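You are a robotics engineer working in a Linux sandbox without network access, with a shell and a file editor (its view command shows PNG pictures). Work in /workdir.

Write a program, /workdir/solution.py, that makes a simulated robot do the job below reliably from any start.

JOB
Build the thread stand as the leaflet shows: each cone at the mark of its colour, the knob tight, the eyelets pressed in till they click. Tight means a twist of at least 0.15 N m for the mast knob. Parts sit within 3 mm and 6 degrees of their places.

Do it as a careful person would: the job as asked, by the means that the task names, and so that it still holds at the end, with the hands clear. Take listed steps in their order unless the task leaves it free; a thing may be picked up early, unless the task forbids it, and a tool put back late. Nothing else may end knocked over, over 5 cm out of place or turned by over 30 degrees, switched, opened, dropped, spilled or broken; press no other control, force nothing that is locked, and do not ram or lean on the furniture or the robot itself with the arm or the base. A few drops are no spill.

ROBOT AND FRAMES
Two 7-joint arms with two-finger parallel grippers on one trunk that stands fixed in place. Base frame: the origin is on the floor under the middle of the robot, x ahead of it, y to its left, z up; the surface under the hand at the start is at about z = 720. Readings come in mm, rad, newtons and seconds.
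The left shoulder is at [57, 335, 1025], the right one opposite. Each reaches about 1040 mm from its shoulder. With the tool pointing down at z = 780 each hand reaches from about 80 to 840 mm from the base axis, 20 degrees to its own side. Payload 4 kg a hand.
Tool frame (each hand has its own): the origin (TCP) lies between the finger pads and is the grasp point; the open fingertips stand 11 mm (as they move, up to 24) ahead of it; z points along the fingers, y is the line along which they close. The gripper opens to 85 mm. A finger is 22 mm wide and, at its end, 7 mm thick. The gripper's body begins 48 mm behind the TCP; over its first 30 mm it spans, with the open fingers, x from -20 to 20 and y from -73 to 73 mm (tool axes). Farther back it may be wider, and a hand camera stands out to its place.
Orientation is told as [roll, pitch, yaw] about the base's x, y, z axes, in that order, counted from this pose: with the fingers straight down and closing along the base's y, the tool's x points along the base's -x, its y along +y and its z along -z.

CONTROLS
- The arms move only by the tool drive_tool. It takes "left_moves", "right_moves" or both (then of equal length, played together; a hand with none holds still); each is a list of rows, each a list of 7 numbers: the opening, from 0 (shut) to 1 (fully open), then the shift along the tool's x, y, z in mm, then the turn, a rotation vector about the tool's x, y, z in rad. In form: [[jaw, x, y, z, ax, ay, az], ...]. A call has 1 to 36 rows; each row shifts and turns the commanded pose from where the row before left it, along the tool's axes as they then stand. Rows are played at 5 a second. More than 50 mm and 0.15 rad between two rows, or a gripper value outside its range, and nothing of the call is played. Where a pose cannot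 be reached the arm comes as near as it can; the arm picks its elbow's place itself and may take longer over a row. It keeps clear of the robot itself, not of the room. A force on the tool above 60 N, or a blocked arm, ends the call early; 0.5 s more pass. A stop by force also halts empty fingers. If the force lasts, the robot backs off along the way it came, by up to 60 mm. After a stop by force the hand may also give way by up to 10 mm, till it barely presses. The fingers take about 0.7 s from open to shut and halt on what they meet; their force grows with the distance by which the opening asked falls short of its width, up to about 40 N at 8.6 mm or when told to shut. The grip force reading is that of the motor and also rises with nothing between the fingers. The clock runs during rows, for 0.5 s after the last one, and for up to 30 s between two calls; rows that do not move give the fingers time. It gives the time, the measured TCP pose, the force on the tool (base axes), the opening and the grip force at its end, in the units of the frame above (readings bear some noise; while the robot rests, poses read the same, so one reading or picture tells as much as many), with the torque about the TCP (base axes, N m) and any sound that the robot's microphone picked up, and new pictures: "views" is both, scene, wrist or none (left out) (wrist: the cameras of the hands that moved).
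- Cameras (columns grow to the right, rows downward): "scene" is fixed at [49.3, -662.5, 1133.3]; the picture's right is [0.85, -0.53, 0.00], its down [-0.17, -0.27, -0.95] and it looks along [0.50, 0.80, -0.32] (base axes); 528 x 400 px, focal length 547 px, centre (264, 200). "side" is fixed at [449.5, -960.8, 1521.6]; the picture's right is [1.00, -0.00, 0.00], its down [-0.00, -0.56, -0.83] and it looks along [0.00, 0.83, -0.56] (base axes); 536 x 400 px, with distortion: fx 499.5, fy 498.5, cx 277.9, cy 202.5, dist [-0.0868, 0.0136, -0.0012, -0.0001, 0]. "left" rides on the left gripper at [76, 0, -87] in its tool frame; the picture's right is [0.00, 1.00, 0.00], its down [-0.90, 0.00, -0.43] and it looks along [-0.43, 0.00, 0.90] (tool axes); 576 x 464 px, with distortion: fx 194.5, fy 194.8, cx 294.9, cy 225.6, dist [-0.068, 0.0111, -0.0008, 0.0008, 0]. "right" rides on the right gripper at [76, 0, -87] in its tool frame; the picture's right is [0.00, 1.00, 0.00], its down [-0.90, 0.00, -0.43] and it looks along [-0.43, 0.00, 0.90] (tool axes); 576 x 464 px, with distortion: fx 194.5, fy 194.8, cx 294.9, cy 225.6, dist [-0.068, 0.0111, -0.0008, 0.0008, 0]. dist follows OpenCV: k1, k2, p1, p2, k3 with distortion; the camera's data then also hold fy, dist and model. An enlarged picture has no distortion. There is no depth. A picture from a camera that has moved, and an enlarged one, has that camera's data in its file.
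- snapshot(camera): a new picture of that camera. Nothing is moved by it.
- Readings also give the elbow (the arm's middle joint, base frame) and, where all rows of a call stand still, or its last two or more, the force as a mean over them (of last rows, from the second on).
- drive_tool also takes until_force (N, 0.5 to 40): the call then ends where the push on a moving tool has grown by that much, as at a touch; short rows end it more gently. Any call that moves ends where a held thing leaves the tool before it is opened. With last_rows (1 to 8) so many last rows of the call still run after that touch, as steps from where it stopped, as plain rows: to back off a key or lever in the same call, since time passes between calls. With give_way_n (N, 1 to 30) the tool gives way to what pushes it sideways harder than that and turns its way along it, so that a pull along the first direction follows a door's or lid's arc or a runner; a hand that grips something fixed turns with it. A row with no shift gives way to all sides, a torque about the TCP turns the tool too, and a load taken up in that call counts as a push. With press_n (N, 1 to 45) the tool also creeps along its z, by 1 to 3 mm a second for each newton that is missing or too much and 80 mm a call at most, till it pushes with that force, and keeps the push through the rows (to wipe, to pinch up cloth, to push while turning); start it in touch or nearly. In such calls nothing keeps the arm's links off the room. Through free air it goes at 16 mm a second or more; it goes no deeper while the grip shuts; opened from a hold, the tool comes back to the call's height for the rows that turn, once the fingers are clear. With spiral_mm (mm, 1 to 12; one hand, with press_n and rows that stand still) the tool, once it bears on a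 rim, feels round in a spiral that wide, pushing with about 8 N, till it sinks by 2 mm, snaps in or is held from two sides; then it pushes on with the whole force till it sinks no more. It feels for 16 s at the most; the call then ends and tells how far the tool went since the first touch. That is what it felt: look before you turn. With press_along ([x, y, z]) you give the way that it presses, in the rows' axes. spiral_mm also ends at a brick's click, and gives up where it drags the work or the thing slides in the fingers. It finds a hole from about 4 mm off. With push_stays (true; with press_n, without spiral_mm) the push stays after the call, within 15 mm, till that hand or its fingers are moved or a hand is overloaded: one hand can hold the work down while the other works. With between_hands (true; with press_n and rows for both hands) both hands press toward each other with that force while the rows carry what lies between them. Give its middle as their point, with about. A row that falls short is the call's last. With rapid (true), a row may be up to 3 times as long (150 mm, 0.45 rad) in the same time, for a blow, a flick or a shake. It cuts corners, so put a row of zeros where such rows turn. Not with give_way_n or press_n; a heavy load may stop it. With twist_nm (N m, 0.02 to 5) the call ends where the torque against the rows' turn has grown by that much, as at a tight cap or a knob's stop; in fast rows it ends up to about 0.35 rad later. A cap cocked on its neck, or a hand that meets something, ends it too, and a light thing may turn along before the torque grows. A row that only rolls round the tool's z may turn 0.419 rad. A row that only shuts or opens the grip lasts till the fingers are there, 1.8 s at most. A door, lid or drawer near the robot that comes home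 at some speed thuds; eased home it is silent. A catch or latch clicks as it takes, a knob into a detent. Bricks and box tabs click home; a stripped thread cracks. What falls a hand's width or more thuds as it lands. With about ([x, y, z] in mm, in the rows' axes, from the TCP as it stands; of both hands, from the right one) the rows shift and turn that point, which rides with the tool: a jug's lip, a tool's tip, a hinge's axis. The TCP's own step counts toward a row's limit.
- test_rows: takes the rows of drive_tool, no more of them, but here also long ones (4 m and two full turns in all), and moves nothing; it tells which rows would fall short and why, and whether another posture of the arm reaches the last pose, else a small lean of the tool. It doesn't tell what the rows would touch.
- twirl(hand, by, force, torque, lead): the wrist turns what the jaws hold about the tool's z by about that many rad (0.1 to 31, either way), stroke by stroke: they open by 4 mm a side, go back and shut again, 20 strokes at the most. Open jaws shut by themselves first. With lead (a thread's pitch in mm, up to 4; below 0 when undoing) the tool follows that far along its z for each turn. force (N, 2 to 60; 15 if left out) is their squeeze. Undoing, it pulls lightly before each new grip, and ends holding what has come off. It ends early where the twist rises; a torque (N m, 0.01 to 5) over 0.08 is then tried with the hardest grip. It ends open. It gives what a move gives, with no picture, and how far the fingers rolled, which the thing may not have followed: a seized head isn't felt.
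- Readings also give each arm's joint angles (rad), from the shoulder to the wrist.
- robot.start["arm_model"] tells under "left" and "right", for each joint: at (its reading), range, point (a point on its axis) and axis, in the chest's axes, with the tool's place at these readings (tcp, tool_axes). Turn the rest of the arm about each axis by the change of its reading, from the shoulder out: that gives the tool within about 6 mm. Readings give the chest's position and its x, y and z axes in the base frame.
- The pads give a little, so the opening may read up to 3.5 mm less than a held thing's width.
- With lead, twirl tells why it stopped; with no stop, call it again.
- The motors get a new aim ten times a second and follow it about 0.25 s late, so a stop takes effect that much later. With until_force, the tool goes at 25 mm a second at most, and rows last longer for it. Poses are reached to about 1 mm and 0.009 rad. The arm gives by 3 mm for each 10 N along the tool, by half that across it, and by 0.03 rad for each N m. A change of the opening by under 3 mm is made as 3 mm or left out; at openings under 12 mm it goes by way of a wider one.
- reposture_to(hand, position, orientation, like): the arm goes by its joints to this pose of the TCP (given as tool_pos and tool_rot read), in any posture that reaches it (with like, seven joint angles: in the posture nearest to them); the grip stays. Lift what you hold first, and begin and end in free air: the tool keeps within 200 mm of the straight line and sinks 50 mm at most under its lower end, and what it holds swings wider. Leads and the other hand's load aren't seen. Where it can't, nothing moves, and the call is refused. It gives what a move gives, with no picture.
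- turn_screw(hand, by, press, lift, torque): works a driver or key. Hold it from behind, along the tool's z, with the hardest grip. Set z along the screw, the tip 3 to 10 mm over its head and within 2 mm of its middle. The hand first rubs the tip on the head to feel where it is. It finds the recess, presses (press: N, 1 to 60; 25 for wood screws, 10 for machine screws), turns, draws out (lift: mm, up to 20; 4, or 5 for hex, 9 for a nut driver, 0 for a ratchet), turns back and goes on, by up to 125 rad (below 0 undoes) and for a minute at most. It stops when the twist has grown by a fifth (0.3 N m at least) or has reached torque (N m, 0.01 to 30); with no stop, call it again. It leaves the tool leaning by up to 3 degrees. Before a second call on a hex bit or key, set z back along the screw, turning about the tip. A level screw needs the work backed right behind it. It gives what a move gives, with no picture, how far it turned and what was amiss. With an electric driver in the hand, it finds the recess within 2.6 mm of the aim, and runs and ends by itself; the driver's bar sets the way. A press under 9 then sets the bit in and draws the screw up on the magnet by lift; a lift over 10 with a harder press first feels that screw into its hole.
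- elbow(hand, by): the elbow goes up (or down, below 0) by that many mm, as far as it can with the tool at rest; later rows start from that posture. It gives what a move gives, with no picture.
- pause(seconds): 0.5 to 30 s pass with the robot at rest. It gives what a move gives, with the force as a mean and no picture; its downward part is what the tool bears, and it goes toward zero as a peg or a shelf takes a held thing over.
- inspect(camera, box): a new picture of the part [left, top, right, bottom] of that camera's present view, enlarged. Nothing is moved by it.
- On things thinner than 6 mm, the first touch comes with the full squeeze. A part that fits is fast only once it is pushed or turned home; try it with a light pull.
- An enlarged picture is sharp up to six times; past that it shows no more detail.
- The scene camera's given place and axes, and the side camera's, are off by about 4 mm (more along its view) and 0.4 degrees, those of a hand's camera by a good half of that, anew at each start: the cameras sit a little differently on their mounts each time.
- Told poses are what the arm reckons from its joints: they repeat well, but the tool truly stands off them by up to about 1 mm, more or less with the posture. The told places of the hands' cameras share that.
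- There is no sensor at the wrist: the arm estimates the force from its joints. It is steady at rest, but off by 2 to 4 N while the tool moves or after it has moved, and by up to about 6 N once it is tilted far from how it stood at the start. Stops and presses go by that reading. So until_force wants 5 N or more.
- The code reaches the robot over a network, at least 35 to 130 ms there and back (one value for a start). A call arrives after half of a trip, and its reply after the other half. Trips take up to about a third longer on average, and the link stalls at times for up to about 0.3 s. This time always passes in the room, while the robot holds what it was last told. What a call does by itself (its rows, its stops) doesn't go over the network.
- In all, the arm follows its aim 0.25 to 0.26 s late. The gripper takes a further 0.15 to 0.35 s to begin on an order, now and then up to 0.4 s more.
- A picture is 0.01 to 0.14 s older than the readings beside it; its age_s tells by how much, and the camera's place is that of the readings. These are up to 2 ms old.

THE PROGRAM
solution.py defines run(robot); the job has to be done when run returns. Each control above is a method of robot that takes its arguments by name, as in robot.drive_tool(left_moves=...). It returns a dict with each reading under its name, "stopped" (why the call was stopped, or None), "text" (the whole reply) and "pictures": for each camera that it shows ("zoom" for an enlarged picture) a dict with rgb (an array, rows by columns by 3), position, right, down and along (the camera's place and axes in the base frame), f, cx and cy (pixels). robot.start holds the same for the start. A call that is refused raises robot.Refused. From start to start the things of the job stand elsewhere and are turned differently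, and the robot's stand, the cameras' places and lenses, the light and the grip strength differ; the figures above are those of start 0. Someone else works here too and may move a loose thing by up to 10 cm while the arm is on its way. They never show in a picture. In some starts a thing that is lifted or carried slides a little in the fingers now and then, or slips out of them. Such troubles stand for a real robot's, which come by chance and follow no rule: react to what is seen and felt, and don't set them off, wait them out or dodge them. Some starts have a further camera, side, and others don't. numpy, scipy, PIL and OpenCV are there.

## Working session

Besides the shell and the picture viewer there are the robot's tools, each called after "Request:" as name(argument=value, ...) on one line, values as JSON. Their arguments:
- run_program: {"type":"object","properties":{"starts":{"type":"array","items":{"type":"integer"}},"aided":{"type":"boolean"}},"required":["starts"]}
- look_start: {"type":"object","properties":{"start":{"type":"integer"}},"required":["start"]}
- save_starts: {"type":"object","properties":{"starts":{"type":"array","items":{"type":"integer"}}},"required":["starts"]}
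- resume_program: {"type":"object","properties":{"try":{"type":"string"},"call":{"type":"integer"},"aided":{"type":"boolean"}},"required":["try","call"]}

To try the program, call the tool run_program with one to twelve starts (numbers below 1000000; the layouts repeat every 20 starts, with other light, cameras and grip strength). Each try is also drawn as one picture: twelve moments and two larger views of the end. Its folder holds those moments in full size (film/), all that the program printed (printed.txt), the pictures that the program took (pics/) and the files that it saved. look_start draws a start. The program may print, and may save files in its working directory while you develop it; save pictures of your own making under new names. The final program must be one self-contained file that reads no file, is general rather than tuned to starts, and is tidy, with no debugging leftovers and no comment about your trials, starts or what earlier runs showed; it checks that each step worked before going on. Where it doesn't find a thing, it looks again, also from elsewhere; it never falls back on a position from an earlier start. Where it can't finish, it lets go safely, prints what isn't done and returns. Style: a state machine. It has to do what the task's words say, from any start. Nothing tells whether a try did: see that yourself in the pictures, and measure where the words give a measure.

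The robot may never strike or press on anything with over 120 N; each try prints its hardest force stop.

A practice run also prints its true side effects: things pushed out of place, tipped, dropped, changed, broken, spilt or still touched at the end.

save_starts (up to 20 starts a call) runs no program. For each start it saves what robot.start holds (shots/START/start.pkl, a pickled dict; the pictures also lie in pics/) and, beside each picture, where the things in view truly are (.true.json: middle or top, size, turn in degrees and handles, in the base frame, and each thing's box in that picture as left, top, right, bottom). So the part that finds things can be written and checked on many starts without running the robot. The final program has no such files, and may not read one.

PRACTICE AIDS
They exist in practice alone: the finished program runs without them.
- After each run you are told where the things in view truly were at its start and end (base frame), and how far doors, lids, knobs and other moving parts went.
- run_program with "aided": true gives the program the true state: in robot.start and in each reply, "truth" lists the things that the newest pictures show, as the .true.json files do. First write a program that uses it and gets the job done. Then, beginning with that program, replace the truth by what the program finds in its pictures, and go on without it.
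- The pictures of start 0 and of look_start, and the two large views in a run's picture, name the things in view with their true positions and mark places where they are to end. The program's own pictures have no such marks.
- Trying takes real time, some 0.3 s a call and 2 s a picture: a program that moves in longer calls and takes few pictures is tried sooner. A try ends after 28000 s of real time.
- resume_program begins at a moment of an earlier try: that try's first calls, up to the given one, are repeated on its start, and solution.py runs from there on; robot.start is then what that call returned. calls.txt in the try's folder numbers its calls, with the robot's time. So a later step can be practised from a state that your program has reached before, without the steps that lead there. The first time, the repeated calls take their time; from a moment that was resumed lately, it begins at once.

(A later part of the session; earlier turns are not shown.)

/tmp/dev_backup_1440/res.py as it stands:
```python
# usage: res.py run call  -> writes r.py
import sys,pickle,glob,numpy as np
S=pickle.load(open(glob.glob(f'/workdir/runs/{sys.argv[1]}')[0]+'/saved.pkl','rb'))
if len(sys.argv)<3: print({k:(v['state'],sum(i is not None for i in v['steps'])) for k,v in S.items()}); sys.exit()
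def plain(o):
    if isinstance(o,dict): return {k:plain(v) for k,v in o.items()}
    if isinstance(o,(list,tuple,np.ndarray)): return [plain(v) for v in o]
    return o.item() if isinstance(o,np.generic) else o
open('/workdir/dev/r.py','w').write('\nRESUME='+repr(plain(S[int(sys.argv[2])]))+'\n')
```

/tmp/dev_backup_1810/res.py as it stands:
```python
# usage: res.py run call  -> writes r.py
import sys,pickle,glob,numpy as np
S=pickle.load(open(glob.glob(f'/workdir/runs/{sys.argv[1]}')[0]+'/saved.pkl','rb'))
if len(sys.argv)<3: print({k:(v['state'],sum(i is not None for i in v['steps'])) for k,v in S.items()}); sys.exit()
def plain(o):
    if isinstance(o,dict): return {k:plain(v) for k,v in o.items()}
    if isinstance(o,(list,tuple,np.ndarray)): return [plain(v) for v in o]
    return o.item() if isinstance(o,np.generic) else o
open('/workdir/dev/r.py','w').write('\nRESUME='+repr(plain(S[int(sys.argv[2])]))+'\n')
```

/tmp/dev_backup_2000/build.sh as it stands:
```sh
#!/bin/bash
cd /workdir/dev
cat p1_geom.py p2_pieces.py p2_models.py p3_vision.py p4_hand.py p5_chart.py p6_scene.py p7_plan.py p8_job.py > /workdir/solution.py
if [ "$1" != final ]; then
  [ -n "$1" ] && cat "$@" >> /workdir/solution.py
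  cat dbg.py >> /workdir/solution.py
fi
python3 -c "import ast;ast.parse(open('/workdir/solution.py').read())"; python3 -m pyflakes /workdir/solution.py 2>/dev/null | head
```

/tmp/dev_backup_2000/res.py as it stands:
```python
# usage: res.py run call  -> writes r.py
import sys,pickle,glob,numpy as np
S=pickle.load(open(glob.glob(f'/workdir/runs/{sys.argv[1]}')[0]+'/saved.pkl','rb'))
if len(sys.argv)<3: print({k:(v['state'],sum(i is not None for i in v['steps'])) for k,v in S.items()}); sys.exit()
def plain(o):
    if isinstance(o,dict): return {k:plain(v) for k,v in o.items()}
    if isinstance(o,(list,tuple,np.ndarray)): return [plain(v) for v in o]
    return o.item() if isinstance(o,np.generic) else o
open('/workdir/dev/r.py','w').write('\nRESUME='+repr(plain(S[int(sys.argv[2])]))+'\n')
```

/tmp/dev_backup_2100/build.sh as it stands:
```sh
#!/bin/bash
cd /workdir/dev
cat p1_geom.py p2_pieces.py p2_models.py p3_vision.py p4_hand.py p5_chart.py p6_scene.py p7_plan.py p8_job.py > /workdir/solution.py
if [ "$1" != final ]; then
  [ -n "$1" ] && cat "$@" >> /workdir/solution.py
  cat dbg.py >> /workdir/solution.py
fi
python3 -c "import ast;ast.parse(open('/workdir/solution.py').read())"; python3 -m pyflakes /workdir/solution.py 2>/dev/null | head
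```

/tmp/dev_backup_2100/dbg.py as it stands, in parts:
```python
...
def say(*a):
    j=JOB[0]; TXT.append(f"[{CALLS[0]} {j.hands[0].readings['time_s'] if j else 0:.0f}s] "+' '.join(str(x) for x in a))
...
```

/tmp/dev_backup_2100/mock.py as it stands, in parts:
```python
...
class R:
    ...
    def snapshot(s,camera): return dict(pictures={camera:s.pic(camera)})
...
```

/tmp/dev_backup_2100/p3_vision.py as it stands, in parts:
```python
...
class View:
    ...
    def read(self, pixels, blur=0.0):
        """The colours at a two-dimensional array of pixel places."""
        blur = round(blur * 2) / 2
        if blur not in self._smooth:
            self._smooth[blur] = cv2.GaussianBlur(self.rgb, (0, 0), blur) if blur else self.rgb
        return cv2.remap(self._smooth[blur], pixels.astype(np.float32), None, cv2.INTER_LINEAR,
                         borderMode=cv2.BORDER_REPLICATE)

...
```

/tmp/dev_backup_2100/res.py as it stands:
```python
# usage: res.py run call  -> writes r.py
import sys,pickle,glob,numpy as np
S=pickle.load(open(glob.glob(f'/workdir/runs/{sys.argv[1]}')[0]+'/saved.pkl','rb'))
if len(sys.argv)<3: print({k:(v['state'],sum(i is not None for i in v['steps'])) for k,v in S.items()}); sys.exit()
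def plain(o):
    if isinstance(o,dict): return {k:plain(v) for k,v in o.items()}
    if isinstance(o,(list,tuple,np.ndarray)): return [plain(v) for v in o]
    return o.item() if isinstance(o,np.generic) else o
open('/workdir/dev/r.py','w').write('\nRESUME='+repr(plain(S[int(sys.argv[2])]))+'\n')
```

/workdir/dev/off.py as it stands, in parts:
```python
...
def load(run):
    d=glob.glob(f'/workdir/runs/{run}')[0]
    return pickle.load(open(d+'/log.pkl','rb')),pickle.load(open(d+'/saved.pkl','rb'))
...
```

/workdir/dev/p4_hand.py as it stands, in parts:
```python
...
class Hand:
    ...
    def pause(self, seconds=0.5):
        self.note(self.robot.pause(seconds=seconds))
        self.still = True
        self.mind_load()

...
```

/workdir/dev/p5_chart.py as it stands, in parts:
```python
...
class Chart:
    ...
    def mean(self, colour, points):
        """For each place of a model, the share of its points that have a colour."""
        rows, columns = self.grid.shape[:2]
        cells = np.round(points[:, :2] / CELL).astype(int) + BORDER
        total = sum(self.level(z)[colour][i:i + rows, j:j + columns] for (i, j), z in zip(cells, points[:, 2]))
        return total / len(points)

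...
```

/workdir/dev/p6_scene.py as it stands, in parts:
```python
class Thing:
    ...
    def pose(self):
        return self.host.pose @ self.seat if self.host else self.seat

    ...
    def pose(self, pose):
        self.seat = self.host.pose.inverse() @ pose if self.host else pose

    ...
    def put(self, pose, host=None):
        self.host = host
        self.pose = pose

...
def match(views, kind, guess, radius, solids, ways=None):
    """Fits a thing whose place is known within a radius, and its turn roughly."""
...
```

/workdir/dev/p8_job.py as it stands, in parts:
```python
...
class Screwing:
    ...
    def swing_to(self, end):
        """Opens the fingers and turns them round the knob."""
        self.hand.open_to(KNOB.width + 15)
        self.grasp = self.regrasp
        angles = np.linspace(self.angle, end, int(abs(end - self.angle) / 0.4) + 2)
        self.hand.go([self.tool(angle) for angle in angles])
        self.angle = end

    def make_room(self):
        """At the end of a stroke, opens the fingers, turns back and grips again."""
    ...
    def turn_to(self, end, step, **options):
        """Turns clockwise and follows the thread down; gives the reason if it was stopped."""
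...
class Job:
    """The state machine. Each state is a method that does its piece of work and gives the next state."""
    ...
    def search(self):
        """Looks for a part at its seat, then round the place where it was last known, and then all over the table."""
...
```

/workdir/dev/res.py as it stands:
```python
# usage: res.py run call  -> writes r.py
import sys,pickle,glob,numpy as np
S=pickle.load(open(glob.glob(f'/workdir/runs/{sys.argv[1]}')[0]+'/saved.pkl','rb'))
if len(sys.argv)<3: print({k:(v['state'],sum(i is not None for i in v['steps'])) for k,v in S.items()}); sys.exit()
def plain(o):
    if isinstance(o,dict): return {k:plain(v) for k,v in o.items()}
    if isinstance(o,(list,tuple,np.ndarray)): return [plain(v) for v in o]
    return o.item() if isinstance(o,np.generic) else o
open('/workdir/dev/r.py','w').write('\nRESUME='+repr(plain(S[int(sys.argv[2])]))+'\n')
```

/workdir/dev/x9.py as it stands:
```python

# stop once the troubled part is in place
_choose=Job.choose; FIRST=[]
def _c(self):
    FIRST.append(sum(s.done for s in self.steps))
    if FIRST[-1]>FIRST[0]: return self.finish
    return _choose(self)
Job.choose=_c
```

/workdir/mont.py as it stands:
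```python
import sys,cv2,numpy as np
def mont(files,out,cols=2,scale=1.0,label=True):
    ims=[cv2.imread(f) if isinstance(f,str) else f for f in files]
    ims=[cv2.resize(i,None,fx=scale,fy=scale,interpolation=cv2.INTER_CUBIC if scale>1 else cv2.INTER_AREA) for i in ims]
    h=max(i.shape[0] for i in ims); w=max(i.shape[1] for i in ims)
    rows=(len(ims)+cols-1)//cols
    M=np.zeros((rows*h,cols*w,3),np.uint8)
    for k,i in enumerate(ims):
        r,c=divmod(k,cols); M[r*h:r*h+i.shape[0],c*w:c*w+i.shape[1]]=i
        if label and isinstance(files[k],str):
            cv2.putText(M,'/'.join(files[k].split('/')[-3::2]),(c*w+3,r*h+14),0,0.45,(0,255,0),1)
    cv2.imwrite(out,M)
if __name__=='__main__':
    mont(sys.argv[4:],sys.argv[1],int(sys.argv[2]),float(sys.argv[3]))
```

Request:
run_program(starts=[784,763], aided=true)

```text
start 784: the program ran to its end; ended at 1083 s after 653 calls; force stops 0; side effects: none; picture: runs/029_start784/film.png
truly, at the start (base frame, mm): thread stand base middle [540.0, -36.0, 762.0], turned -88.0 degrees; rubber pad middle [420.0, 179.0, 724.0], turned 3.0 degrees; cone holder middle [764.0, -309.0, 740.0], turned -96.0 degrees; blue thread cone middle [502.0, 215.0, 774.0], turned -97.0 degrees; rubber pad middle [280.0, 9.0, 724.0], turned 109.0 degrees; cone holder middle [438.0, -358.0, 740.0], turned -24.0 degrees; red thread cone middle [582.0, 232.0, 774.0], turned -90.0 degrees; rubber pad middle [313.0, 226.0, 724.0], turned -119.0 degrees; cone holder middle [315.0, -168.0, 740.0], turned -152.0 degrees; yellow thread cone middle [581.0, 151.0, 774.0], turned -85.0 degrees; lower mast middle [495.0, -235.0, 787.0], turned -77.0 degrees; mast coupler middle [442.0, -434.0, 752.0], turned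 176.0 degrees; threaded mast middle [540.0, -225.0, 798.0], turned -77.0 degrees; guide arm middle [390.0, 16.0, 730.0], turned -101.0 degrees; mast knob middle [568.0, -329.0, 727.0], turned -41.0 degrees; thread eyelet middle [386.0, -260.0, 752.0], turned -77.0 degrees
truly, at the end (base frame, mm): thread stand base middle [540.0, -36.0, 762.0], turned -88.0 degrees; rubber pad middle [529.0, -37.0, 738.0], turned -24.0 degrees; cone holder middle [526.0, 41.0, 763.0], turned 161.0 degrees; blue thread cone middle [526.0, 42.0, 797.0], turned -110.0 degrees; rubber pad middle [532.0, -115.0, 738.0], turned 80.0 degrees; cone holder middle [532.0, -115.0, 763.0], turned 7.0 degrees; red thread cone middle [529.0, -37.0, 797.0], turned -103.0 degrees; rubber pad middle [526.0, 42.0, 738.0], turned -133.0 degrees; cone holder middle [529.0, -36.0, 763.0], turned -149.0 degrees; yellow thread cone middle [532.0, -115.0, 797.0], turned -132.0 degrees; lower mast middle [583.0, -35.0, 794.0], turned 92.0 degrees; mast coupler middle [582.0, -35.0, 856.0], turned -178.0 degrees; threaded mast middle [579.0, -34.0, 929.0], turned -88.0 degrees; guide arm middle [550.0, -34.0, 977.0], turned -89.0 degrees; mast knob middle [576.0, -33.0, 995.0], turned -60.0 degrees; thread eyelet middle [525.0, -112.0, 977.0], turned 62.0 degrees
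The thread stand is built.
2044s real [] 0

start 763: the program ran to its end; ended at 1116 s after 703 calls; force stops 0; side effects: none; picture: runs/029_start763/film.png
truly, at the start (base frame, mm): thread stand base middle [498.0, 72.0, 762.0], turned -90.0 degrees; rubber pad middle [292.0, 322.0, 724.0], turned -120.0 degrees; cone holder middle [499.0, -202.0, 740.0], turned 109.0 degrees; blue thread cone middle [384.0, 227.0, 774.0], turned -109.0 degrees; rubber pad middle [248.0, 120.0, 724.0], turned -38.0 degrees; cone holder middle [565.0, -245.0, 740.0], turned 68.0 degrees; red thread cone middle [646.0, 343.0, 774.0], turned 115.0 degrees; rubber pad middle [280.0, 234.0, 724.0], turned -2.0 degrees; cone holder middle [276.0, -252.0, 740.0], turned -68.0 degrees; yellow thread cone middle [498.0, 269.0, 774.0], turned -113.0 degrees; lower mast middle [469.0, -105.0, 787.0], turned -95.0 degrees; mast coupler middle [459.0, -267.0, 752.0], turned -135.0 degrees; threaded mast middle [515.0, -109.0, 798.0], turned -95.0 degrees; guide arm middle [354.0, 75.0, 730.0], turned -98.0 degrees; mast knob middle [639.0, -197.0, 727.0], turned 47.0 degrees; thread eyelet middle [357.0, -95.0, 752.0], turned -95.0 degrees
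truly, at the end (base frame, mm): thread stand base middle [498.0, 72.0, 762.0], turned -90.0 degrees; rubber pad middle [486.0, 151.0, 738.0], turned -135.0 degrees; cone holder middle [487.0, 73.0, 763.0], turned -130.0 degrees; blue thread cone middle [487.0, 151.0, 797.0], turned -109.0 degrees; rubber pad middle [487.0, -6.0, 738.0], turned -22.0 degrees; cone holder middle [487.0, -6.0, 763.0], turned 98.0 degrees; red thread cone middle [487.0, 72.0, 797.0], turned 85.0 degrees; rubber pad middle [487.0, 72.0, 738.0], turned -47.0 degrees; cone holder middle [487.0, 150.0, 763.0], turned -24.0 degrees; yellow thread cone middle [487.0, -5.0, 797.0], turned -142.0 degrees; lower mast middle [540.0, 73.0, 794.0], turned -90.0 degrees; mast coupler middle [539.0, 73.0, 856.0], turned -90.0 degrees; threaded mast middle [536.0, 73.0, 929.0], turned 0.0 degrees; guide arm middle [507.0, 74.0, 977.0], turned -91.0 degrees; mast knob middle [533.0, 73.0, 995.0], turned -133.0 degrees; thread eyelet middle [480.0, 74.0, 976.0], turned -91.0 degrees
The thread stand is built.
2205s real [] 0
```

```bash
cd /workdir; grep -n reposture runs/028_start763/calls.txt; awk '{ if (NR>1 && $2-p>14) print $0, "gap", $2-p; p=$2}' runs/028_start763/calls.txt; ls runs/028_start763/pics | grep -v json | sort -n | tr '\n' ' '; cd dev; python3 res.py 029_start784; grep -n "TROUBLE\|search" ../runs/029_start763/log.txt | head
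```

```text
4:4 11.1 s reposture_to
6:6 18.2 s reposture_to
118:118 212.5 s reposture_to
187:187 331.7 s reposture_to
311:311 538.6 s reposture_to
327:327 567.2 s reposture_to
000_left.png 000_right.png 000_scene.png 000_side.png 001_left.png 002_right.png 012_left.png 016_zoom.png 020_zoom.png 024_zoom.png 028_zoom.png 032_left.png 035_left.png 039_left.png 044_zoom.png 048_zoom.png 052_zoom.png 056_zoom.png 060_right.png 063_right.png 067_right.png 074_zoom.png 075_left.png 087_zoom.png 088_zoom.png 104_zoom.png 109_zoom.png 110_left.png 121_zoom.png 122_zoom.png 136_zoom.png 148_zoom.png 151_zoom.png 154_zoom.png 158_zoom.png 161_zoom.png 164_zoom.png 170_zoom.png 171_left.png 184_zoom.png 185_zoom.png 198_zoom.png 206_zoom.png 207_right.png 224_zoom.png 227_zoom.png 230_zoom.png 234_zoom.png 237_zoom.png 240_zoom.png 244_zoom.png 245_right.png 256_zoom.png 257_zoom.png 268_zoom.png 273_zoom.png 274_right.png 286_zoom.png 287_zoom.png 298_zoom.png 303_zoom.png 304_right.png 307_zoom.png 310_zoom.png 313_zoom.png 316_zoom.png 319_zoom.png 323_zoom.png 328_zoom.png 329_right.png 341_zoom.png 358_zoom.png 359_right.png 374_zoom.png 377_zoom.png 380_zoom.png 383_zoom.png 386_zoom.png 389_zoom.png 395_zoom.png 396_left.png 408_zoom.png 409_zoom.png 413_zoom.png 414_zoom.png 422_zoom.png 426_zoom.png 427_left.png 438_zoom.png 439_zoom.png 449_zoom.png 453_zoom.png 454_left.png 465_zoom.png 466_zoom.png 479_zoom.png 480_zoom.png 493_zoom.png 497_zoom.png 498_left.png 508_zoom.png 509_zoom.png 520_zoom.png 525_zoom.png 526_right.png 536_zoom.png 537_zoom.png 550_zoom.png 554_zoom.png 555_right.png 565_zoom.png 566_zoom.png 574_zoom.png 579_zoom.png 580_right.png 590_zoom.png 591_zoom.png 605_zoom.png 610_zoom.png 611_right.png 621_zoom.png 622_zoom.png 625_zoom.png 626_zoom.png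 642_zoom.png 648_zoom.png 649_right.png 659_zoom.png 660_zoom.png 889_zoom.png 890_zoom.png 895_zoom.png 896_right.png 907_zoom.png 908_zoom.png 913_zoom.png 922_zoom.png 925_zoom.png 930_zoom.png 931_zoom.png 935_zoom.png 936_right.png 946_zoom.png 947_zoom.png 954_zoom.png 963_zoom.png 966_zoom.png 972_zoom.png 973_zoom.png 978_zoom.png 979_left.png 989_zoom.png 990_zoom.png 997_zoom.png 1008_zoom.png 1011_zoom.png 1016_zoom.png 1017_zoom.png 1020_zoom.png 1023_zoom.png 1027_zoom.png {52: ('choose', 0), 78: ('choose', 1), 107: ('choose', 2), 137: ('choose', 3), 164: ('choose', 4), 190: ('choose', 5), 220: ('choose', 6), 251: ('choose', 7), 277: ('choose', 8), 307: ('choose', 9), 341: ('choose', 10), 367: ('choose', 11), 391: ('choose', 12), 425: ('choose', 13), 516: ('choose', 14), 558: ('choose', 15), 598: ('choose', 16), 641: ('choose', 17)}
```

```bash
cd /workdir; sed -n 615,835p runs/028_start763/calls.txt | awk '{printf "%s:%s:%s ", $1,$2,substr($4,1,1)}'; echo; python3 - <<'E'
import cv2,sys
from mont import mont
ims=[]
for n in ['136_zoom','148_zoom','207_right','224_zoom','304_right','341_zoom','359_right','374_zoom','648_zoom','659_zoom','660_zoom','890_zoom']:
    im=cv2.imread(f'runs/028_start763/pics/{n}.png')
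    cv2.putText(im,n,(3,16),0,.6,(0,255,0),1); ims.append(im)
mont(ims,'/tmp/m.png',4,0.75)
E
grep -n "run_down\|tighten\|  F " runs/029_start763/log.txt | cut -c1-170 | head -60
```

```text
615:1002.2:d 616:1003.4:d 617:1007.1:d 618:1008.5:d 619:1013.6:d 620:1015.8:d 621:1019.6:d 622:1020.8:d 623:1025.2:d 624:1026.4:d 625:1030.2:d 626:1031.3:d 627:1033.3:d 628:1034.4:p 629:1035.2:d 630:1036.3:p 631:1037.0:d 632:1038.1:p 633:1038.9:d 634:1040.0:p 635:1040.8:d 636:1043.1:d 637:1044.3:d 638:1048.1:d 639:1049.5:d 640:1053.1:d 641:1054.2:d 642:1058.1:d 643:1059.5:d 644:1061.2:d 645:1062.3:p 646:1063.0:d 647:1064.1:p 648:1064.9:d 649:1066.0:p 650:1066.8:d 651:1067.8:p 652:1068.6:d 653:1070.7:d 654:1071.8:p 655:1072.6:d 656:1073.7:p 657:1074.5:d 658:1075.5:p 659:1076.3:d 660:1077.4:p 661:1078.2:d 662:1079.4:d 663:1080.8:d 664:1084.6:d 665:1086.0:d 666:1087.3:d 667:1088.4:p 668:1089.2:d 669:1090.3:p 670:1091.1:d 671:1092.1:p 672:1092.9:d 673:1094.0:p 674:1094.8:d 675:1098.2:d 676:1099.3:d 677:1103.1:d 678:1104.3:d 679:1109.0:d 680:1111.0:d 681:1114.8:d 682:1116.0:d 683:1120.0:d 684:1121.2:d 685:1125.0:d 686:1126.3:d 687:1130.1:d 688:1131.2:d 689:1135.2:d 690:1136.6:d 691:1141.1:d 692:1142.3:d 693:1146.3:d 694:1147.7:d 695:1152.1:d 696:1153.5:d 697:1157.3:d 698:1158.5:d 699:1160.1:d 700:1161.2:p 701:1162.1:d 702:1163.2:p 703:1164.0:d 704:1165.0:p 705:1165.8:d 706:1166.9:p 707:1167.7:d 708:1170.0:d 709:1171.7:d 710:1175.4:d 711:1176.6:d 712:1181.1:d 713:1182.3:d 714:1186.0:d 715:1187.2:d 716:1190.8:d 717:1192.0:d 718:1195.8:d 719:1197.2:d 720:1201.9:d 721:1203.1:d 722:1207.0:d 723:1208.4:d 724:1212.2:d 725:1213.3:d 726:1217.1:d 727:1218.3:d 728:1223.6:d 729:1225.6:d 730:1229.3:d 731:1230.7:d 732:1231.9:d 733:1233.0:p 734:1233.8:d 735:1234.9:p 736:1235.7:d 737:1236.8:p 738:1237.6:d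 739:1238.7:p 740:1239.4:d 741:1240.5:p 742:1241.5:d 743:1242.6:p 744:1243.5:d 745:1244.6:p 746:1245.4:d 747:1246.5:p 748:1247.3:d 749:1248.3:p 750:1249.1:d 751:1250.2:p 752:1251.0:d 753:1252.0:p 754:1252.8:d 755:1253.9:p 756:1254.7:d 757:1255.8:p 758:1256.5:d 759:1257.6:p 760:1258.4:d 761:1259.5:p 762:1260.3:d 763:1262.3:d 764:1263.9:d 765:1267.7:d 766:1268.9:d 767:1271.0:d 768:1272.1:p 769:1272.8:d 770:1273.9:p 771:1274.7:d 772:1275.8:p 773:1276.6:d 774:1277.6:p 775:1278.4:d 776:1279.5:p 777:1280.3:d 778:1281.4:p 779:1282.1:d 780:1283.2:p 781:1284.0:d 782:1285.1:p 783:1285.8:d 784:1286.9:p 785:1287.7:d 786:1288.8:p 787:1289.6:d 788:1290.7:p 789:1291.4:d 790:1292.5:p 791:1293.3:d 792:1294.4:p 793:1295.1:d 794:1296.2:p 795:1297.0:d 796:1298.1:p 797:1299.1:d 798:1300.4:d 799:1301.6:d 800:1305.4:d 801:1306.8:d 802:1311.3:d 803:1313.2:d 804:1317.0:d 805:1318.2:d 806:1322.4:d 807:1323.8:d 808:1327.5:d 809:1328.7:d 810:1334.5:d 811:1336.4:d 812:1340.2:d 813:1341.5:d 814:1346.1:d 815:1347.3:d 816:1351.1:d 817:1352.3:d 818:1354.2:d 819:1355.3:p 820:1356.1:d 821:1357.2:p 822:1358.2:p 823:1359.3:p 824:1360.5:d 825:1362.5:d 826:1363.3:d 827:1364.6:d 828:1365.7:p 829:1365.8:i 830:1366.0:i 831:1369.3:d 832:1377.2:d 833:1382.0:d 834:1383.0:p 835:1383.1:i 
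112:[165 276s]   STOP stopped in row 33 (right hand): the force on the tool changed by as much as was asked; the commanded pose now  F [-1.2, -1.3, 0.9] at [487.1, -5.8, 
134:[193 323s]   STOP stopped in row 32 (right hand): the force on the tool changed by as much as was asked; the commanded pose now  F [-0.2, -1.4, -0.2] at [486.8, 72.8,
339:[450 731s] run_down:knob angle -0.00 in 1.10..-4.40 h 5.70 T [-0.19 -0.15  0.06] F [-1.6 -0.3  1.1] j7 1.461
341:[451 738s] run_down:knob angle -4.40 in 1.10..-4.40 h 5.00 T [-0.08 -0.15 -0.24] F [ 0.1 -0.6 -2.6] j7 -2.658
342:[455 754s] run_down:knob angle -4.40 in 1.10..-4.40 h 4.12 T [ 0.   -0.48 -0.07] F [ 0.2 -0.8 -1.7] j7 -2.475
343:[459 771s] run_down:knob angle -4.40 in 1.10..-4.40 h 3.25 T [ 0.01 -0.12 -0.06] F [ 0.1 -0.3 -1.3] j7 -2.452
345:[463 782s] tighten:knob angle 0.04 in 1.10..-4.40 h 3.08 T [-0.11 -0.24 -0.23] F [ 0.   1.1 -1. ] j7 1.642
346:[464 783s]   F [ 0.  1. -1.] T [-0.08 -0.22 -0.23] h 3.1 w 28.1
347:[466 784s]   F [ 1.7  0.1 -2.1] T [ 0.19 -0.11 -0.22] h 3.0 w 28.1
348:[468 786s]   F [ 0.4 -0.1 -3.1] T [-0.07 -0.32 -0.18] h 3.0 w 28.1
349:[470 788s]   F [-1.1 -0.9 -1.5] T [ 0.38 -0.63 -0.15] h 3.0 w 28.1
350:[471 789s] run_down:knob angle -0.20 in 1.10..-4.40 h 3.04 T [ 0.21 -0.08 -0.1 ] F [ 1.  -1.3 -2.5] j7 1.417
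352:[472 795s] run_down:knob angle -4.40 in 1.10..-4.40 h 2.37 T [-0.09 -0.27 -0.23] F [ 0.2 -0.2 -1.2] j7 -2.449
354:[476 806s] tighten:knob angle 0.17 in 1.10..-4.40 h 2.23 T [-0.11  0.11 -0.02] F [ 1.7  0.4 -0.7] j7 1.735
355:[477 807s]   F [ 1.6  0.4 -0.4] T [-0.14  0.13 -0.01] h 2.4 w 27.7
356:[479 809s]   F [ 0.3 -0.8  0.6] T [ 0.18 -0.13  0.  ] h 2.4 w 27.7
357:[481 810s]   F [-0.2  0.3 -0.7] T [ 0.04 -0.23  0.12] h 2.4 w 27.7
358:[483 812s]   F [ 1.5 -1.   0.3] T [ 0.24 -0.02  0.1 ] h 2.2 w 27.7
359:[484 813s] run_down:knob angle -0.07 in 1.10..-4.40 h 2.19 T [-0.2  -0.29 -0.02] F [-0.7  0.7 -0.9] j7 1.51
360:[485 818s] run_down:knob angle -4.40 in 1.10..-4.40 h 1.50 T [-0.17 -0.2  -0.01] F [ 0.7 -0.4  0.1] j7 -2.489
362:[489 828s] tighten:knob angle 0.86 in 1.10..-4.40 h 1.46 T [-0.02 -0.35 -0.16] F [-1.4 -0.3 -1.1] j7 2.222
363:[490 829s]   F [-1.4 -0.5 -1. ] T [ 0.01 -0.36 -0.15] h 1.3 w 27.3
364:[492 831s]   F [-0.8  0.   0.5] T [ 0.01 -0.35 -0.11] h 1.4 w 27.3
365:[494 833s]   F [-0.2  0.5 -1.3] T [-0.09 -0.3  -0.04] h 2.2 w 27.3
366:[496 835s]   F [ 1.4  1.8 -1.9] T [-0.17  0.09  0.04] h 2.5 w 27.3
367:[497 836s] run_down:knob angle 0.62 in 1.10..-4.40 h 1.42 T [-0.04 -0.1   0.03] F [0.3 0.8 0.2] j7 1.997
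368:[499 848s] run_down:knob angle -4.40 in 1.10..-4.40 h 0.62 T [-0.21 -0.33 -0.09] F [ 0.6 -0.3 -0.9] j7 -2.726
370:[504 872s] tighten:knob angle -4.06 in 1.10..-4.40 h -0.20 T [-0.03  0.06  0.17] F [ 1.   0.  -2.2] j7 -2.416
371:[505 873s]   F [ 0.8  0.3 -2.2] T [-0.04  0.08  0.18] h 1.3 w 28.1
373:[507 875s]   F [0.8 0.  1. ] T [-0.07 -0.18  0.02] h 0.9 w 28.1
374:[509 877s]   F [-0.2 -0.2  2. ] T [ 0.06 -0.2  -0.09] h 1.0 w 28.1
375:[511 879s]   F [ 0.6 -1.   1.3] T [ 0.16 -0.33 -0.03] h 1.0 w 28.1
376:[513 880s]   F [ 1.2 -0.5  1.5] T [-0.13 -0.09  0.  ] h 1.0 w 28.1
377:[515 882s]   F [ 0.3 -0.6  2.4] T [-0.06 -0.11  0.04] h 1.0 w 28.1
378:[520 893s]   F [-0.3  1.4 -1.9] T [-0.36 -0.21  0.03] h 0.9 w 27.3
379:[522 895s]   F [-0.2  0.3 -1.1] T [-0.18 -0.29 -0.12] h 0.9 w 27.3
380:[524 896s]   F [ 0.6  0.7 -2.3] T [-0.11 -0.22 -0.22] h 0.8 w 27.3
381:[526 898s]   F [-1.6  0.4 -1.1] T [-0.04 -0.37 -0.14] h 0.8 w 27.3
382:[528 900s]   F [-0.9  0.5 -1.1] T [-0.01 -0.32 -0.19] h 0.8 w 27.3
383:[530 902s]   F [-0.1  2.  -1.4] T [-0.23 -0.26 -0.02] h 0.7 w 27.3
384:[532 904s]   F [ 1.   1.1 -1.1] T [-0.13 -0.09 -0.02] h 0.7 w 27.3
385:[534 906s]   F [-0.7  0.2 -1. ] T [ 0.   -0.32 -0.03] h 0.7 w 27.3
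386:[536 908s]   F [ 0.8 -0.7 -1.7] T [ 0.12 -0.12 -0.02] h 0.7 w 27.3
387:[537 908s] run_down:knob angle 0.50 in 1.10..-4.40 h -0.34 T [-0.29 -0.39 -0.14] F [-0.4  1.3 -0.7] j7 1.868
389:[538 911s] tighten:knob angle -0.23 in 1.10..-4.40 h -0.46 T [-0.13 -0.19  0.02] F [ 0.4  0.9 -1.9] j7 1.175
390:[539 912s]   F [ 0.4  0.6 -1.7] T [-0.13 -0.19  0.  ] h 0.7 w 26.9
391:[541 914s]   F [ 0.2  0.5 -1.3] T [ 0.02 -0.22 -0.03] h 0.7 w 26.9
393:[543 916s]   F [ 0.7  1.7 -1.3] T [-0.33 -0.08  0.1 ] h 0.7 w 26.9
394:[545 918s]   F [ 1.5  0.4 -2.1] T [-0.21 -0.24  0.16] h 0.8 w 26.9
395:[547 920s]   F [ 1.3 -0.9 -0.5] T [0.01 0.02 0.16] h 0.9 w 26.5
396:[549 921s]   F [ 2.5  1.3 -0.7] T [-0.36 -0.09  0.34] h 0.9 w 26.9
397:[550 922s]   F [ 2.4  1.3 -0.8] T [-0.34 -0.08  0.3 ] h 0.9 w 26.9
398:[551 924s]   F [ 2.4  1.3 -0.7] T [-0.33 -0.07  0.29] h 0.9 w 26.9
419:[587 969s]   F [-4.7 -8.8 13.2] T [-0.05 -0.22  0.01] h -3.6 w 16.0
421:[589 971s]   F [ -6.  -10.7  18. ] T [-0.15 -0.09  0.04] h -6.3 w 16.0
422:[591 973s]   F [ -7.2 -13.1  22.1] T [-0.08 -0.09  0.06] h -6.9 w 16.0
423:[593 975s]   F [ -8.4 -14.2  25.5] T [-0.09 -0.15  0.02] h -7.5 w 16.0
424:[595 978s]   F [-0.1  1.1 -2.2] T [-0.4  -0.14  0.01] h -0.3 w 16.0
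429:[598 980s]   F [ 1.  -0.6 -2.5] T [ 0.01  0.02 -0.11] h 5.0 w 16.0
458:[632 1022s]   F [-3.6 -0.2 15.7] T [0.1  0.05 0.03] h -1.5 w 16.0
```

View /tmp/m.png

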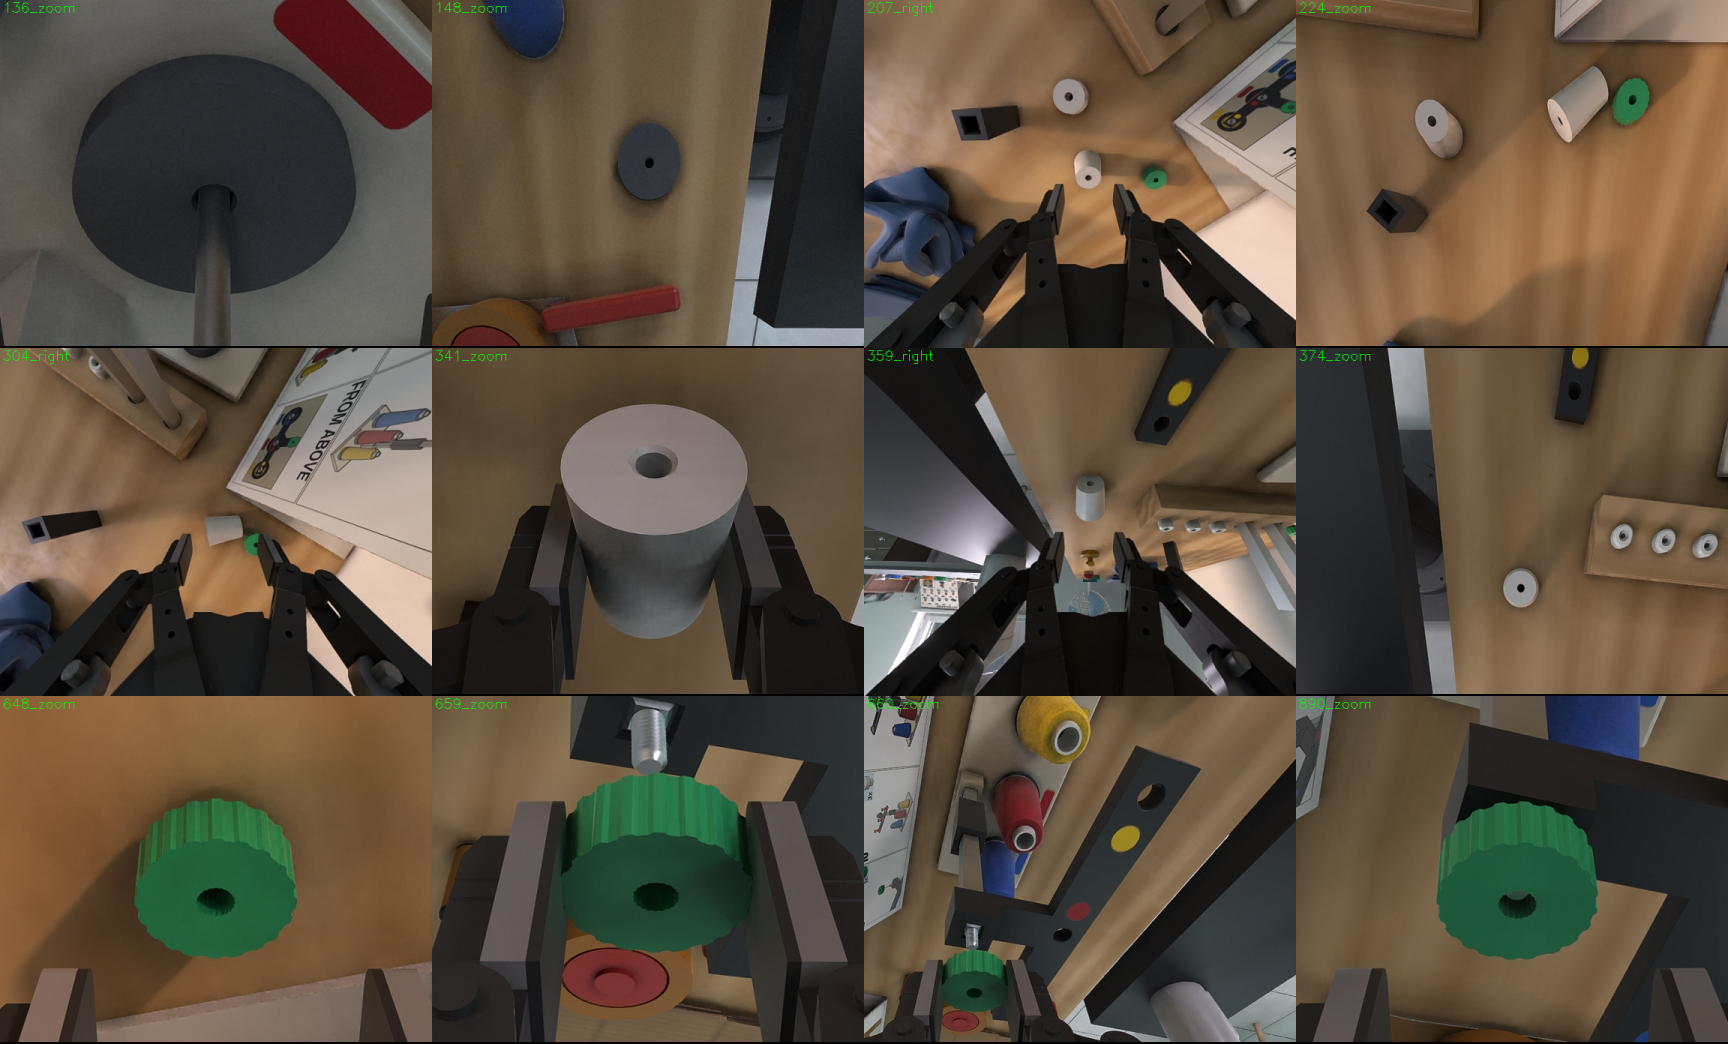

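```bash
cd /workdir; cat > /tmp/tw.py <<'E'
import glob,re,numpy as np
free=[]
for f in sorted(glob.glob('runs/0[12]*/log.txt')):
    L=open(f).read().split('\n'); ep=[]; cur=None
    for l in L:
        m=re.match(r'\[\d+ \d+s\] (\w+):(\S+)',l)
        if m:
            if m.group(1)=='tighten': cur=dict(h=float(re.search(r' h (\S+)',l).group(1)),T=[]); ep.append(cur)
            else:
                if cur is not None: cur['next']=m.group(1)
                cur=None
        elif cur is not None and '  F [' in l:
            cur['T'].append(float(re.search(r'T \[(.*?)\]',l).group(1).split()[2]))
    for e in ep:
        if e.get('next')=='let_go': print(f[5:17],f"{e['h']:5.2f}",' '.join(f'{t:.2f}' for t in e['T'][-12:]))
        elif e['h']>0.6: free+=e['T']
free=np.array(free); print(len(free),free.mean(),free.std(),np.percentile(free,[1,5,50,90,95,99,100]))
E
python3 /tmp/tw.py
```

```text
015_start0/l -0.62 0.44 0.50 0.56
016_start0/l -0.59 0.05 0.22 0.35 0.32 0.30
016_start10/ -0.32 0.14 0.20 0.06 0.37 0.38 0.35
016_start16/ -0.42 0.17 0.23 0.21 0.25 0.16 0.18 0.25 0.34 0.33 0.33
019_start201 -0.54 0.06 0.19 0.36 0.34 0.32
019_start226 -0.89 0.13 0.26 0.34 0.33 0.30 0.42 0.38 0.34
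019_start252 -0.52 0.01 0.10 0.15 0.18 0.17 0.24 0.29 0.28 0.36 0.35 0.31
019_start275 -0.50 0.22 0.25 0.19 0.21 0.23 0.33 0.32 0.31 0.45 0.43 0.42
023_start578 -0.50 0.10 0.19 0.22 0.25 0.25 0.35 0.32 0.30 0.41 0.37 0.35
029_start763 -0.46 0.00 -0.03 0.10 0.16 0.16 0.34 0.30 0.29
029_start784 -0.67 0.23 0.31 0.31 0.30 0.38 0.33 0.29 0.34 0.29 0.45 0.41 0.39
81 -0.03061728395061729 0.09690705333057893 [-0.23  -0.21  -0.04   0.09   0.13   0.152  0.16 ]
```

```bash
cd /workdir/dev; cat p4_hand.py; python3 - <<'E'
import json,glob
f=sorted(glob.glob('/workdir/shots/*/pics/*scene.true.json'))[0]
print(json.dumps([t for t in (lambda d: d if isinstance(d,list) else d['things'])(json.load(open(f))) if 'knob' in t['name'] or 'thread' in t['name']][:3]))
E
```

```text
# ---------------------------------------------------------------- the hands

FULL_OPENING = 85.0
UPPER_ARM, FOREARM, WRIST_LENGTH = 421.0, 315.0, 309.0
SHORTEST_ARM, LONGEST_ARM = 252.0, 728.0
MOST_BEND = deg(112)


def finger_length(opening):
    """How far the fingertips stand ahead of the TCP."""
    return float(np.interp(opening, (0, 12, 28, 40, 54, 70, 85), (24, 24.3, 23.5, 22.4, 20.2, 16.1, 11)))


@functools.lru_cache
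def hand_shape(opening):
    """The pieces of the hand that its camera can see, and points all over it, in the tool's axes."""
    tip, gap = finger_length(opening), opening / 2
    knuckle = 66 + 8 * opening / FULL_OPENING

    def limb(side, *sections):
        return Piece([(a * x, side * y, z) for x, near, far, z in sections for a in (1, -1) for y in (near, far)])

    seen = [Piece(block(42, 70, -80, -48))]
    for side in (1, -1):
        seen += [limb(side, (11, gap, gap + 7.5, tip), (11, gap, gap + 7.5, tip - 38)),
                 limb(side, (7, gap + 7, gap + 9, tip - 3), (9, gap + 5, gap + 15, tip - 38)),
                 limb(side, (15, gap + 2, gap + 28, tip - 37), (20, gap - 1, gap + 30, tip - 50),
                      (20, 6, knuckle, -80))]
    rest = [drum((46, -142), (46, -78))[::4], drum((50, -355), (50, -142))[::4], block(44, 36, -122, -76, 80),
            block(30, 34, -128, -82, -52), block(60, 96, -182, -146, 56)]
    return seen, np.vstack([piece.skin(6.0) for piece in seen] + [Piece(c).skin(14.0) for c in rest])


class Arm:
    """The kinematics of one arm, from the robot's own description."""

    def __init__(self, model, chest, side):
        self.at = np.array(model["at"], float)
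        self.axes = np.array(model["axis"], float) @ chest.R.T
        self.axes /= np.linalg.norm(self.axes, axis=1)[:, None]
        self.points = chest(model["point"])
        self.tool = chest @ Pose(model["tcp"], np.array(model["tool_axes"]).T)
        self.shoulder = vec(*self.points[0][:2], self.points[1][2])
        self.side = side

    def bearing(self, place):
        return float(np.arctan2(place[1] - self.shoulder[1], place[0] - self.shoulder[0]))

    def length(self, tool):
        return np.linalg.norm(tool((0, 0, -WRIST_LENGTH)) - self.shoulder)

    def slack(self, tool):
        """How much farther the arm could stretch or fold, and the wrist bend, than this pose needs."""
        length = self.length(tool)
        along = (tool((0, 0, -WRIST_LENGTH)) - self.shoulder) / length
        upward = (UP - along * along[2]) / np.sqrt(1 - along[2] ** 2)
        cosine = np.clip((length ** 2 + FOREARM ** 2 - UPPER_ARM ** 2) / (2 * length * FOREARM), -1, 1)
        forearm = cosine * along - np.sqrt(1 - cosine ** 2) * upward
        bend = np.arccos(np.clip(forearm @ tool.R[:, 2], -1, 1))
        return min(LONGEST_ARM - length, length - SHORTEST_ARM, (MOST_BEND - bend) * WRIST_LENGTH)

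    def headroom(self, tool):
        """How far the tool can rise from this pose."""
        wrist = tool((0, 0, -WRIST_LENGTH)) - self.shoulder
        return np.sqrt(max((LONGEST_ARM - 1) ** 2 - wrist[:2] @ wrist[:2], 0)) - wrist[2]

    def within_reach(self, tool):
        """The pose, drawn toward the shoulder as far as it has to be."""
        for _ in range(3):
            tool = tool.moved(heading(self.bearing(tool.p)) * min(LONGEST_ARM - 8 - self.length(tool), 0))
        return tool

    def winding(self, tool):
        """The wrist's turn away from the end of its range, from 0 to a full turn."""
        return (self.side * (tool.yaw - self.bearing(tool.p))) % (2 * np.pi)

    def joints_for(self, tool):
        """Joint angles that reach a pose with the elbow up and a little outward."""
        angles = np.array([-self.side * self.bearing(tool.p), 0.7, -0.3, 1.3, 0, 1.2,
                           np.pi - self.winding(tool)])
        for _ in range(60):
            link, points, axes = Pose(), [], []
            for point, axis, change in zip(self.points, self.axes, angles - self.at):
                points.append(link(point))
                axes.append(link.R @ axis)
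                swing = turn(axis * change)
                link = link @ Pose(point - swing @ point, swing)
            reached = link @ self.tool
            miss = np.r_[tool.p - reached.p, 300 * turn_vector(tool.R @ reached.R.T)]
            slope = np.vstack([np.cross(axes, reached.p - points).T, 300 * np.array(axes).T])
            slope[:, 2] = 0
            step = np.linalg.solve(slope.T @ slope + 25 * np.eye(7), slope.T @ miss)
            angles += step / max(1, np.abs(step).max() / 0.3)
            angles[3] = max(angles[3], 0.1)
        angles[6] = np.clip(angles[6], -2.9, 2.9)
        return angles


class Hand:
    """One arm with its gripper and camera.

    aim is the pose that it was last told to take, load the thing in its fingers, and hold
    that thing's pose in the tool's axes. balks are the poses at which the present step went wrong,
    and bounds the least and most y between which the table bears no strange things.
    """

    def __init__(self, robot, name, readings):
        self.robot, self.name, self.side, self.readings = robot, name, SIDE[name], readings
        chest = Pose(readings["chest position"], np.array(readings["chest axes"]).T)
        self.arm = Arm(robot.start["arm_model"][name], chest, self.side)
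        self.rest = Pose.tool((330, self.side * 420, 1060), self.side * deg(90))
        self.aim, self.bias = self.pose, Pose()
        self.jaw = float(np.clip(self.opening / FULL_OPENING, 0, 1))
        self.still, self.balks, self.bounds = True, [], (-np.inf, np.inf)
        self.load, self.hold, self.span = None, Pose(), 0.0
        self.lens = Lens(Pose())
        self.wide = View(robot.snapshot(camera=name)["pictures"][name], self.lens)
        self.lens.mount = self.pose.inverse() @ self.wide.told

    def reading(self, what):
        return self.readings[f"{self.name}_{what}"]

    @property
    def pose(self):
        angles = self.reading("tool_rot")
        return Pose(self.reading("tool_pos"), Rotation.from_euler("xyz", angles).as_matrix() @ TOOL_DOWN)

    @property
    def seen(self):
        """The tool's pose among the things as its camera last placed them."""
        return self.pose @ self.bias

    @property
    def opening(self):
        return float(self.reading("width"))

    @property
    def force(self):
        return np.array(self.reading("force"), float)

    @property
    def torque(self):
        return np.array(self.reading("ft_torque"), float)

    @property
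    def held(self):
        """The pose of the load."""
        return self.seen @ self.hold

    def note(self, reply):
        self.readings.update(reply)
        self.still = False
        return reply

    def pause(self, seconds=0.5):
        self.note(self.robot.pause(seconds=seconds))
        self.still = True
        self.mind_load()

    def mind_load(self, stopped=None):
        if self.load and (self.opening < self.span - 6 or "left the tool" in (stopped or "")):
            self.load = None
            raise Dropped("the part left the fingers")

    def play(self, rows, **options):
        """Plays rows of shifts and turns; gives the reason if they were stopped."""
        for first in range(0, len(rows), 36):
            moves = [[self.jaw, *map(float, row)] for row in rows[first:first + 36]]
            reply = self.note(self.robot.drive_tool(**{f"{self.name}_moves": moves}, **options))
            if reply["stopped"]:
                return reply["stopped"]
        return None

    def follow(self, poses, step=45.0, **options):
        """Moves through poses in straight lines; gives the reason if it was stopped."""
        rows, here = [], self.aim
        for there in poses:
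            swing, shift = turn_vector(here.R.T @ there.R), there.p - here.p
            most = 0.41 if np.abs(swing[:2]).max() + np.abs(shift @ here.R)[:2].max() < 1e-6 else 0.145
            count = int(max(1, np.ceil(np.linalg.norm(shift) / step), np.ceil(np.linalg.norm(swing) / most)))
            for k in range(count):
                axes = here.R @ turn(swing * k / count)
                rows.append(np.r_[axes.T @ shift / count, swing / count].round(7))
            here = there
        stopped = self.play(rows, **options)
        self.aim = self.pose if stopped else here
        self.mind_load(stopped)
        return stopped

    def go(self, poses, step=45.0):
        """Moves through free air."""
        stopped = self.follow(poses, step)
        if not stopped and self.pose.distance(self.aim) > 10:
            self.pause()
        if stopped or self.pose.distance(self.aim) > 10:
            self.aim = self.pose
            raise Trouble(f"the {self.name} hand did not get to its place")

    def shift(self, shift, step=45.0, **options):
        return self.follow([self.aim.moved(shift)], step, **options)

    def rise(self, height):
        self.shift(UP * np.clip(self.arm.headroom(self.aim) + 3, 0, height), 10.0)

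    def settle(self, tool, point=(0, 0, 0), within=0.5):
        """Goes a short way to a pose and makes up for what a point of the tool then falls short."""
        for attempt in range(5):
            if not self.still:
                self.pause()
            if self.pose.distance(self.aim) > 3.5:
                self.aim = self.pose
            here = self.seen
            miss, swing = tool(point) - here(point), np.linalg.norm(turn_vector(here.R.T @ tool.R))
            if np.linalg.norm(miss * (1, 1, 0.5)) < within + 0.08 * attempt and swing < 0.015:
                return
            afar = swing >= 0.015 or np.linalg.norm(miss) > 1.5
            self.go([self.aim @ here.inverse() @ tool if afar else self.aim.moved(0.7 * miss)], 15.0)
        self.pause()

    def open_to(self, opening):
        self.load = None
        self.jaw = float(np.clip(opening / FULL_OPENING, 0, 1))
        self.play([np.zeros(6)])

    def unwind(self, tool):
        """Goes to a pose by the joints, in the working posture."""
        angles = Rotation.from_matrix(tool.R @ TOOL_DOWN).as_euler("xyz")
        self.note(self.robot.reposture_to(hand=self.name, position=tool.p.tolist(), orientation=angles.tolist(),
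                                          like=self.arm.joints_for(tool).tolist()))
        self.aim = tool

    def camera_over(self, place, height, yaw):
        """The upright tool pose, as near as the arm reaches, that has the camera over a place."""
        x, y = place[:2] - Pose.tool((0, 0, 0), yaw)(self.lens.mount.p)[:2]
        return self.arm.within_reach(Pose.tool((max(x, 250), y, height), yaw))

    def view(self, picture):
        view = View(picture, self.lens)
        view.hand_solids = solids_of(hand_shape(round(self.opening))[0], view.tool)
        self.bias = self.pose.inverse() @ view.tool
        return view

    def look(self, points=None, margin=8.0):
        """A picture: the whole view, or enlarged to hold the points and a margin (mm) round them."""
        if not self.still:
            self.pause()
        if points is None:
            return self.view(self.robot.snapshot(camera=self.name)["pictures"][self.name])
        camera = self.pose @ self.lens.mount @ self.lens.error
        around = np.asarray(points, float).reshape(-1, 1, 3) + margin * np.vstack([np.eye(3), -np.eye(3)])
        pixels = self.wide.project(around.reshape(-1, 3), camera)
        size = self.wide.size
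        low, high = np.clip(pixels.min(0), 0, size), np.clip(pixels.max(0), 0, size)
        half = size * np.clip(((high - low) / size).max(), 1 / 6, 0.95) / 2
        middle = np.clip((low + high) / 2, half, size - half)
        box = [int(round(v)) for v in (*(middle - half), *(middle + half))]
        return self.view(self.robot.inspect(camera=self.name, box=box)["pictures"]["zoom"])

[{"name": "thread stand base", "centre": [490.0, 108.0, 762.0], "size": [240.0, 118.0, 84.0], "yaw": -95.0, "tilt": 0, "foot_top_z": [720.0, 804.0], "box": [190, 203, 299, 294]}, {"name": "blue thread cone", "centre": [445.0, 383.0, 774.0], "size": [54.0, 54.0, 108.0], "yaw": -111.0, "tilt": 0, "foot_top_z": [720.0, 828.0], "box": [149, 168, 174, 223]}, {"name": "red thread cone", "centre": [535.0, 371.0, 774.0], "size": [54.0, 54.0, 108.0], "yaw": -94.0, "tilt": 0, "foot_top_z": [720.0, 828.0], "box": [191, 163, 214, 215]}]
```

```bash
cd /workdir/dev; cat > xt.py <<'E'

def _tighten(self):
    screwing, move, twists = self.screwing, self.move, []
    if screwing.height > 0.8: return self.run_down
    for k in range(34):
        move.hand.pause()
        t=move.hand.torque @ move.axis
        r=self.robot.snapshot(camera=move.hand.name); T=r['truth']; T=T.get('things') if isinstance(T,dict) else T
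        Y={x['name']:x for x in T}
        g=lambda n: (Y[n]['yaw'],Y[n]['centre'][2]) if n in Y else None
        say(f"  TW {k} angle {np.degrees(screwing.angle):.1f} handyaw {np.degrees(move.hand.pose.yaw):.1f} t {t:.2f} w {move.hand.opening:.1f} knob {g('mast knob')} mast {g('threaded mast')} arm {g('guide arm')} base {g('thread stand base')}")
        if t>1.3: break
        screwing.make_room()
        screwing.turn_to(screwing.angle - 0.06, 0.1)
    move.thing.put(move.target, move.host)
    screwing.swing_to(screwing.middle)
    return self.let_go
Job.tighten=_tighten
E
python3 res.py 029_start784 425; ./build.sh r.py xt.py x9.py
```

```text
(no output)
```

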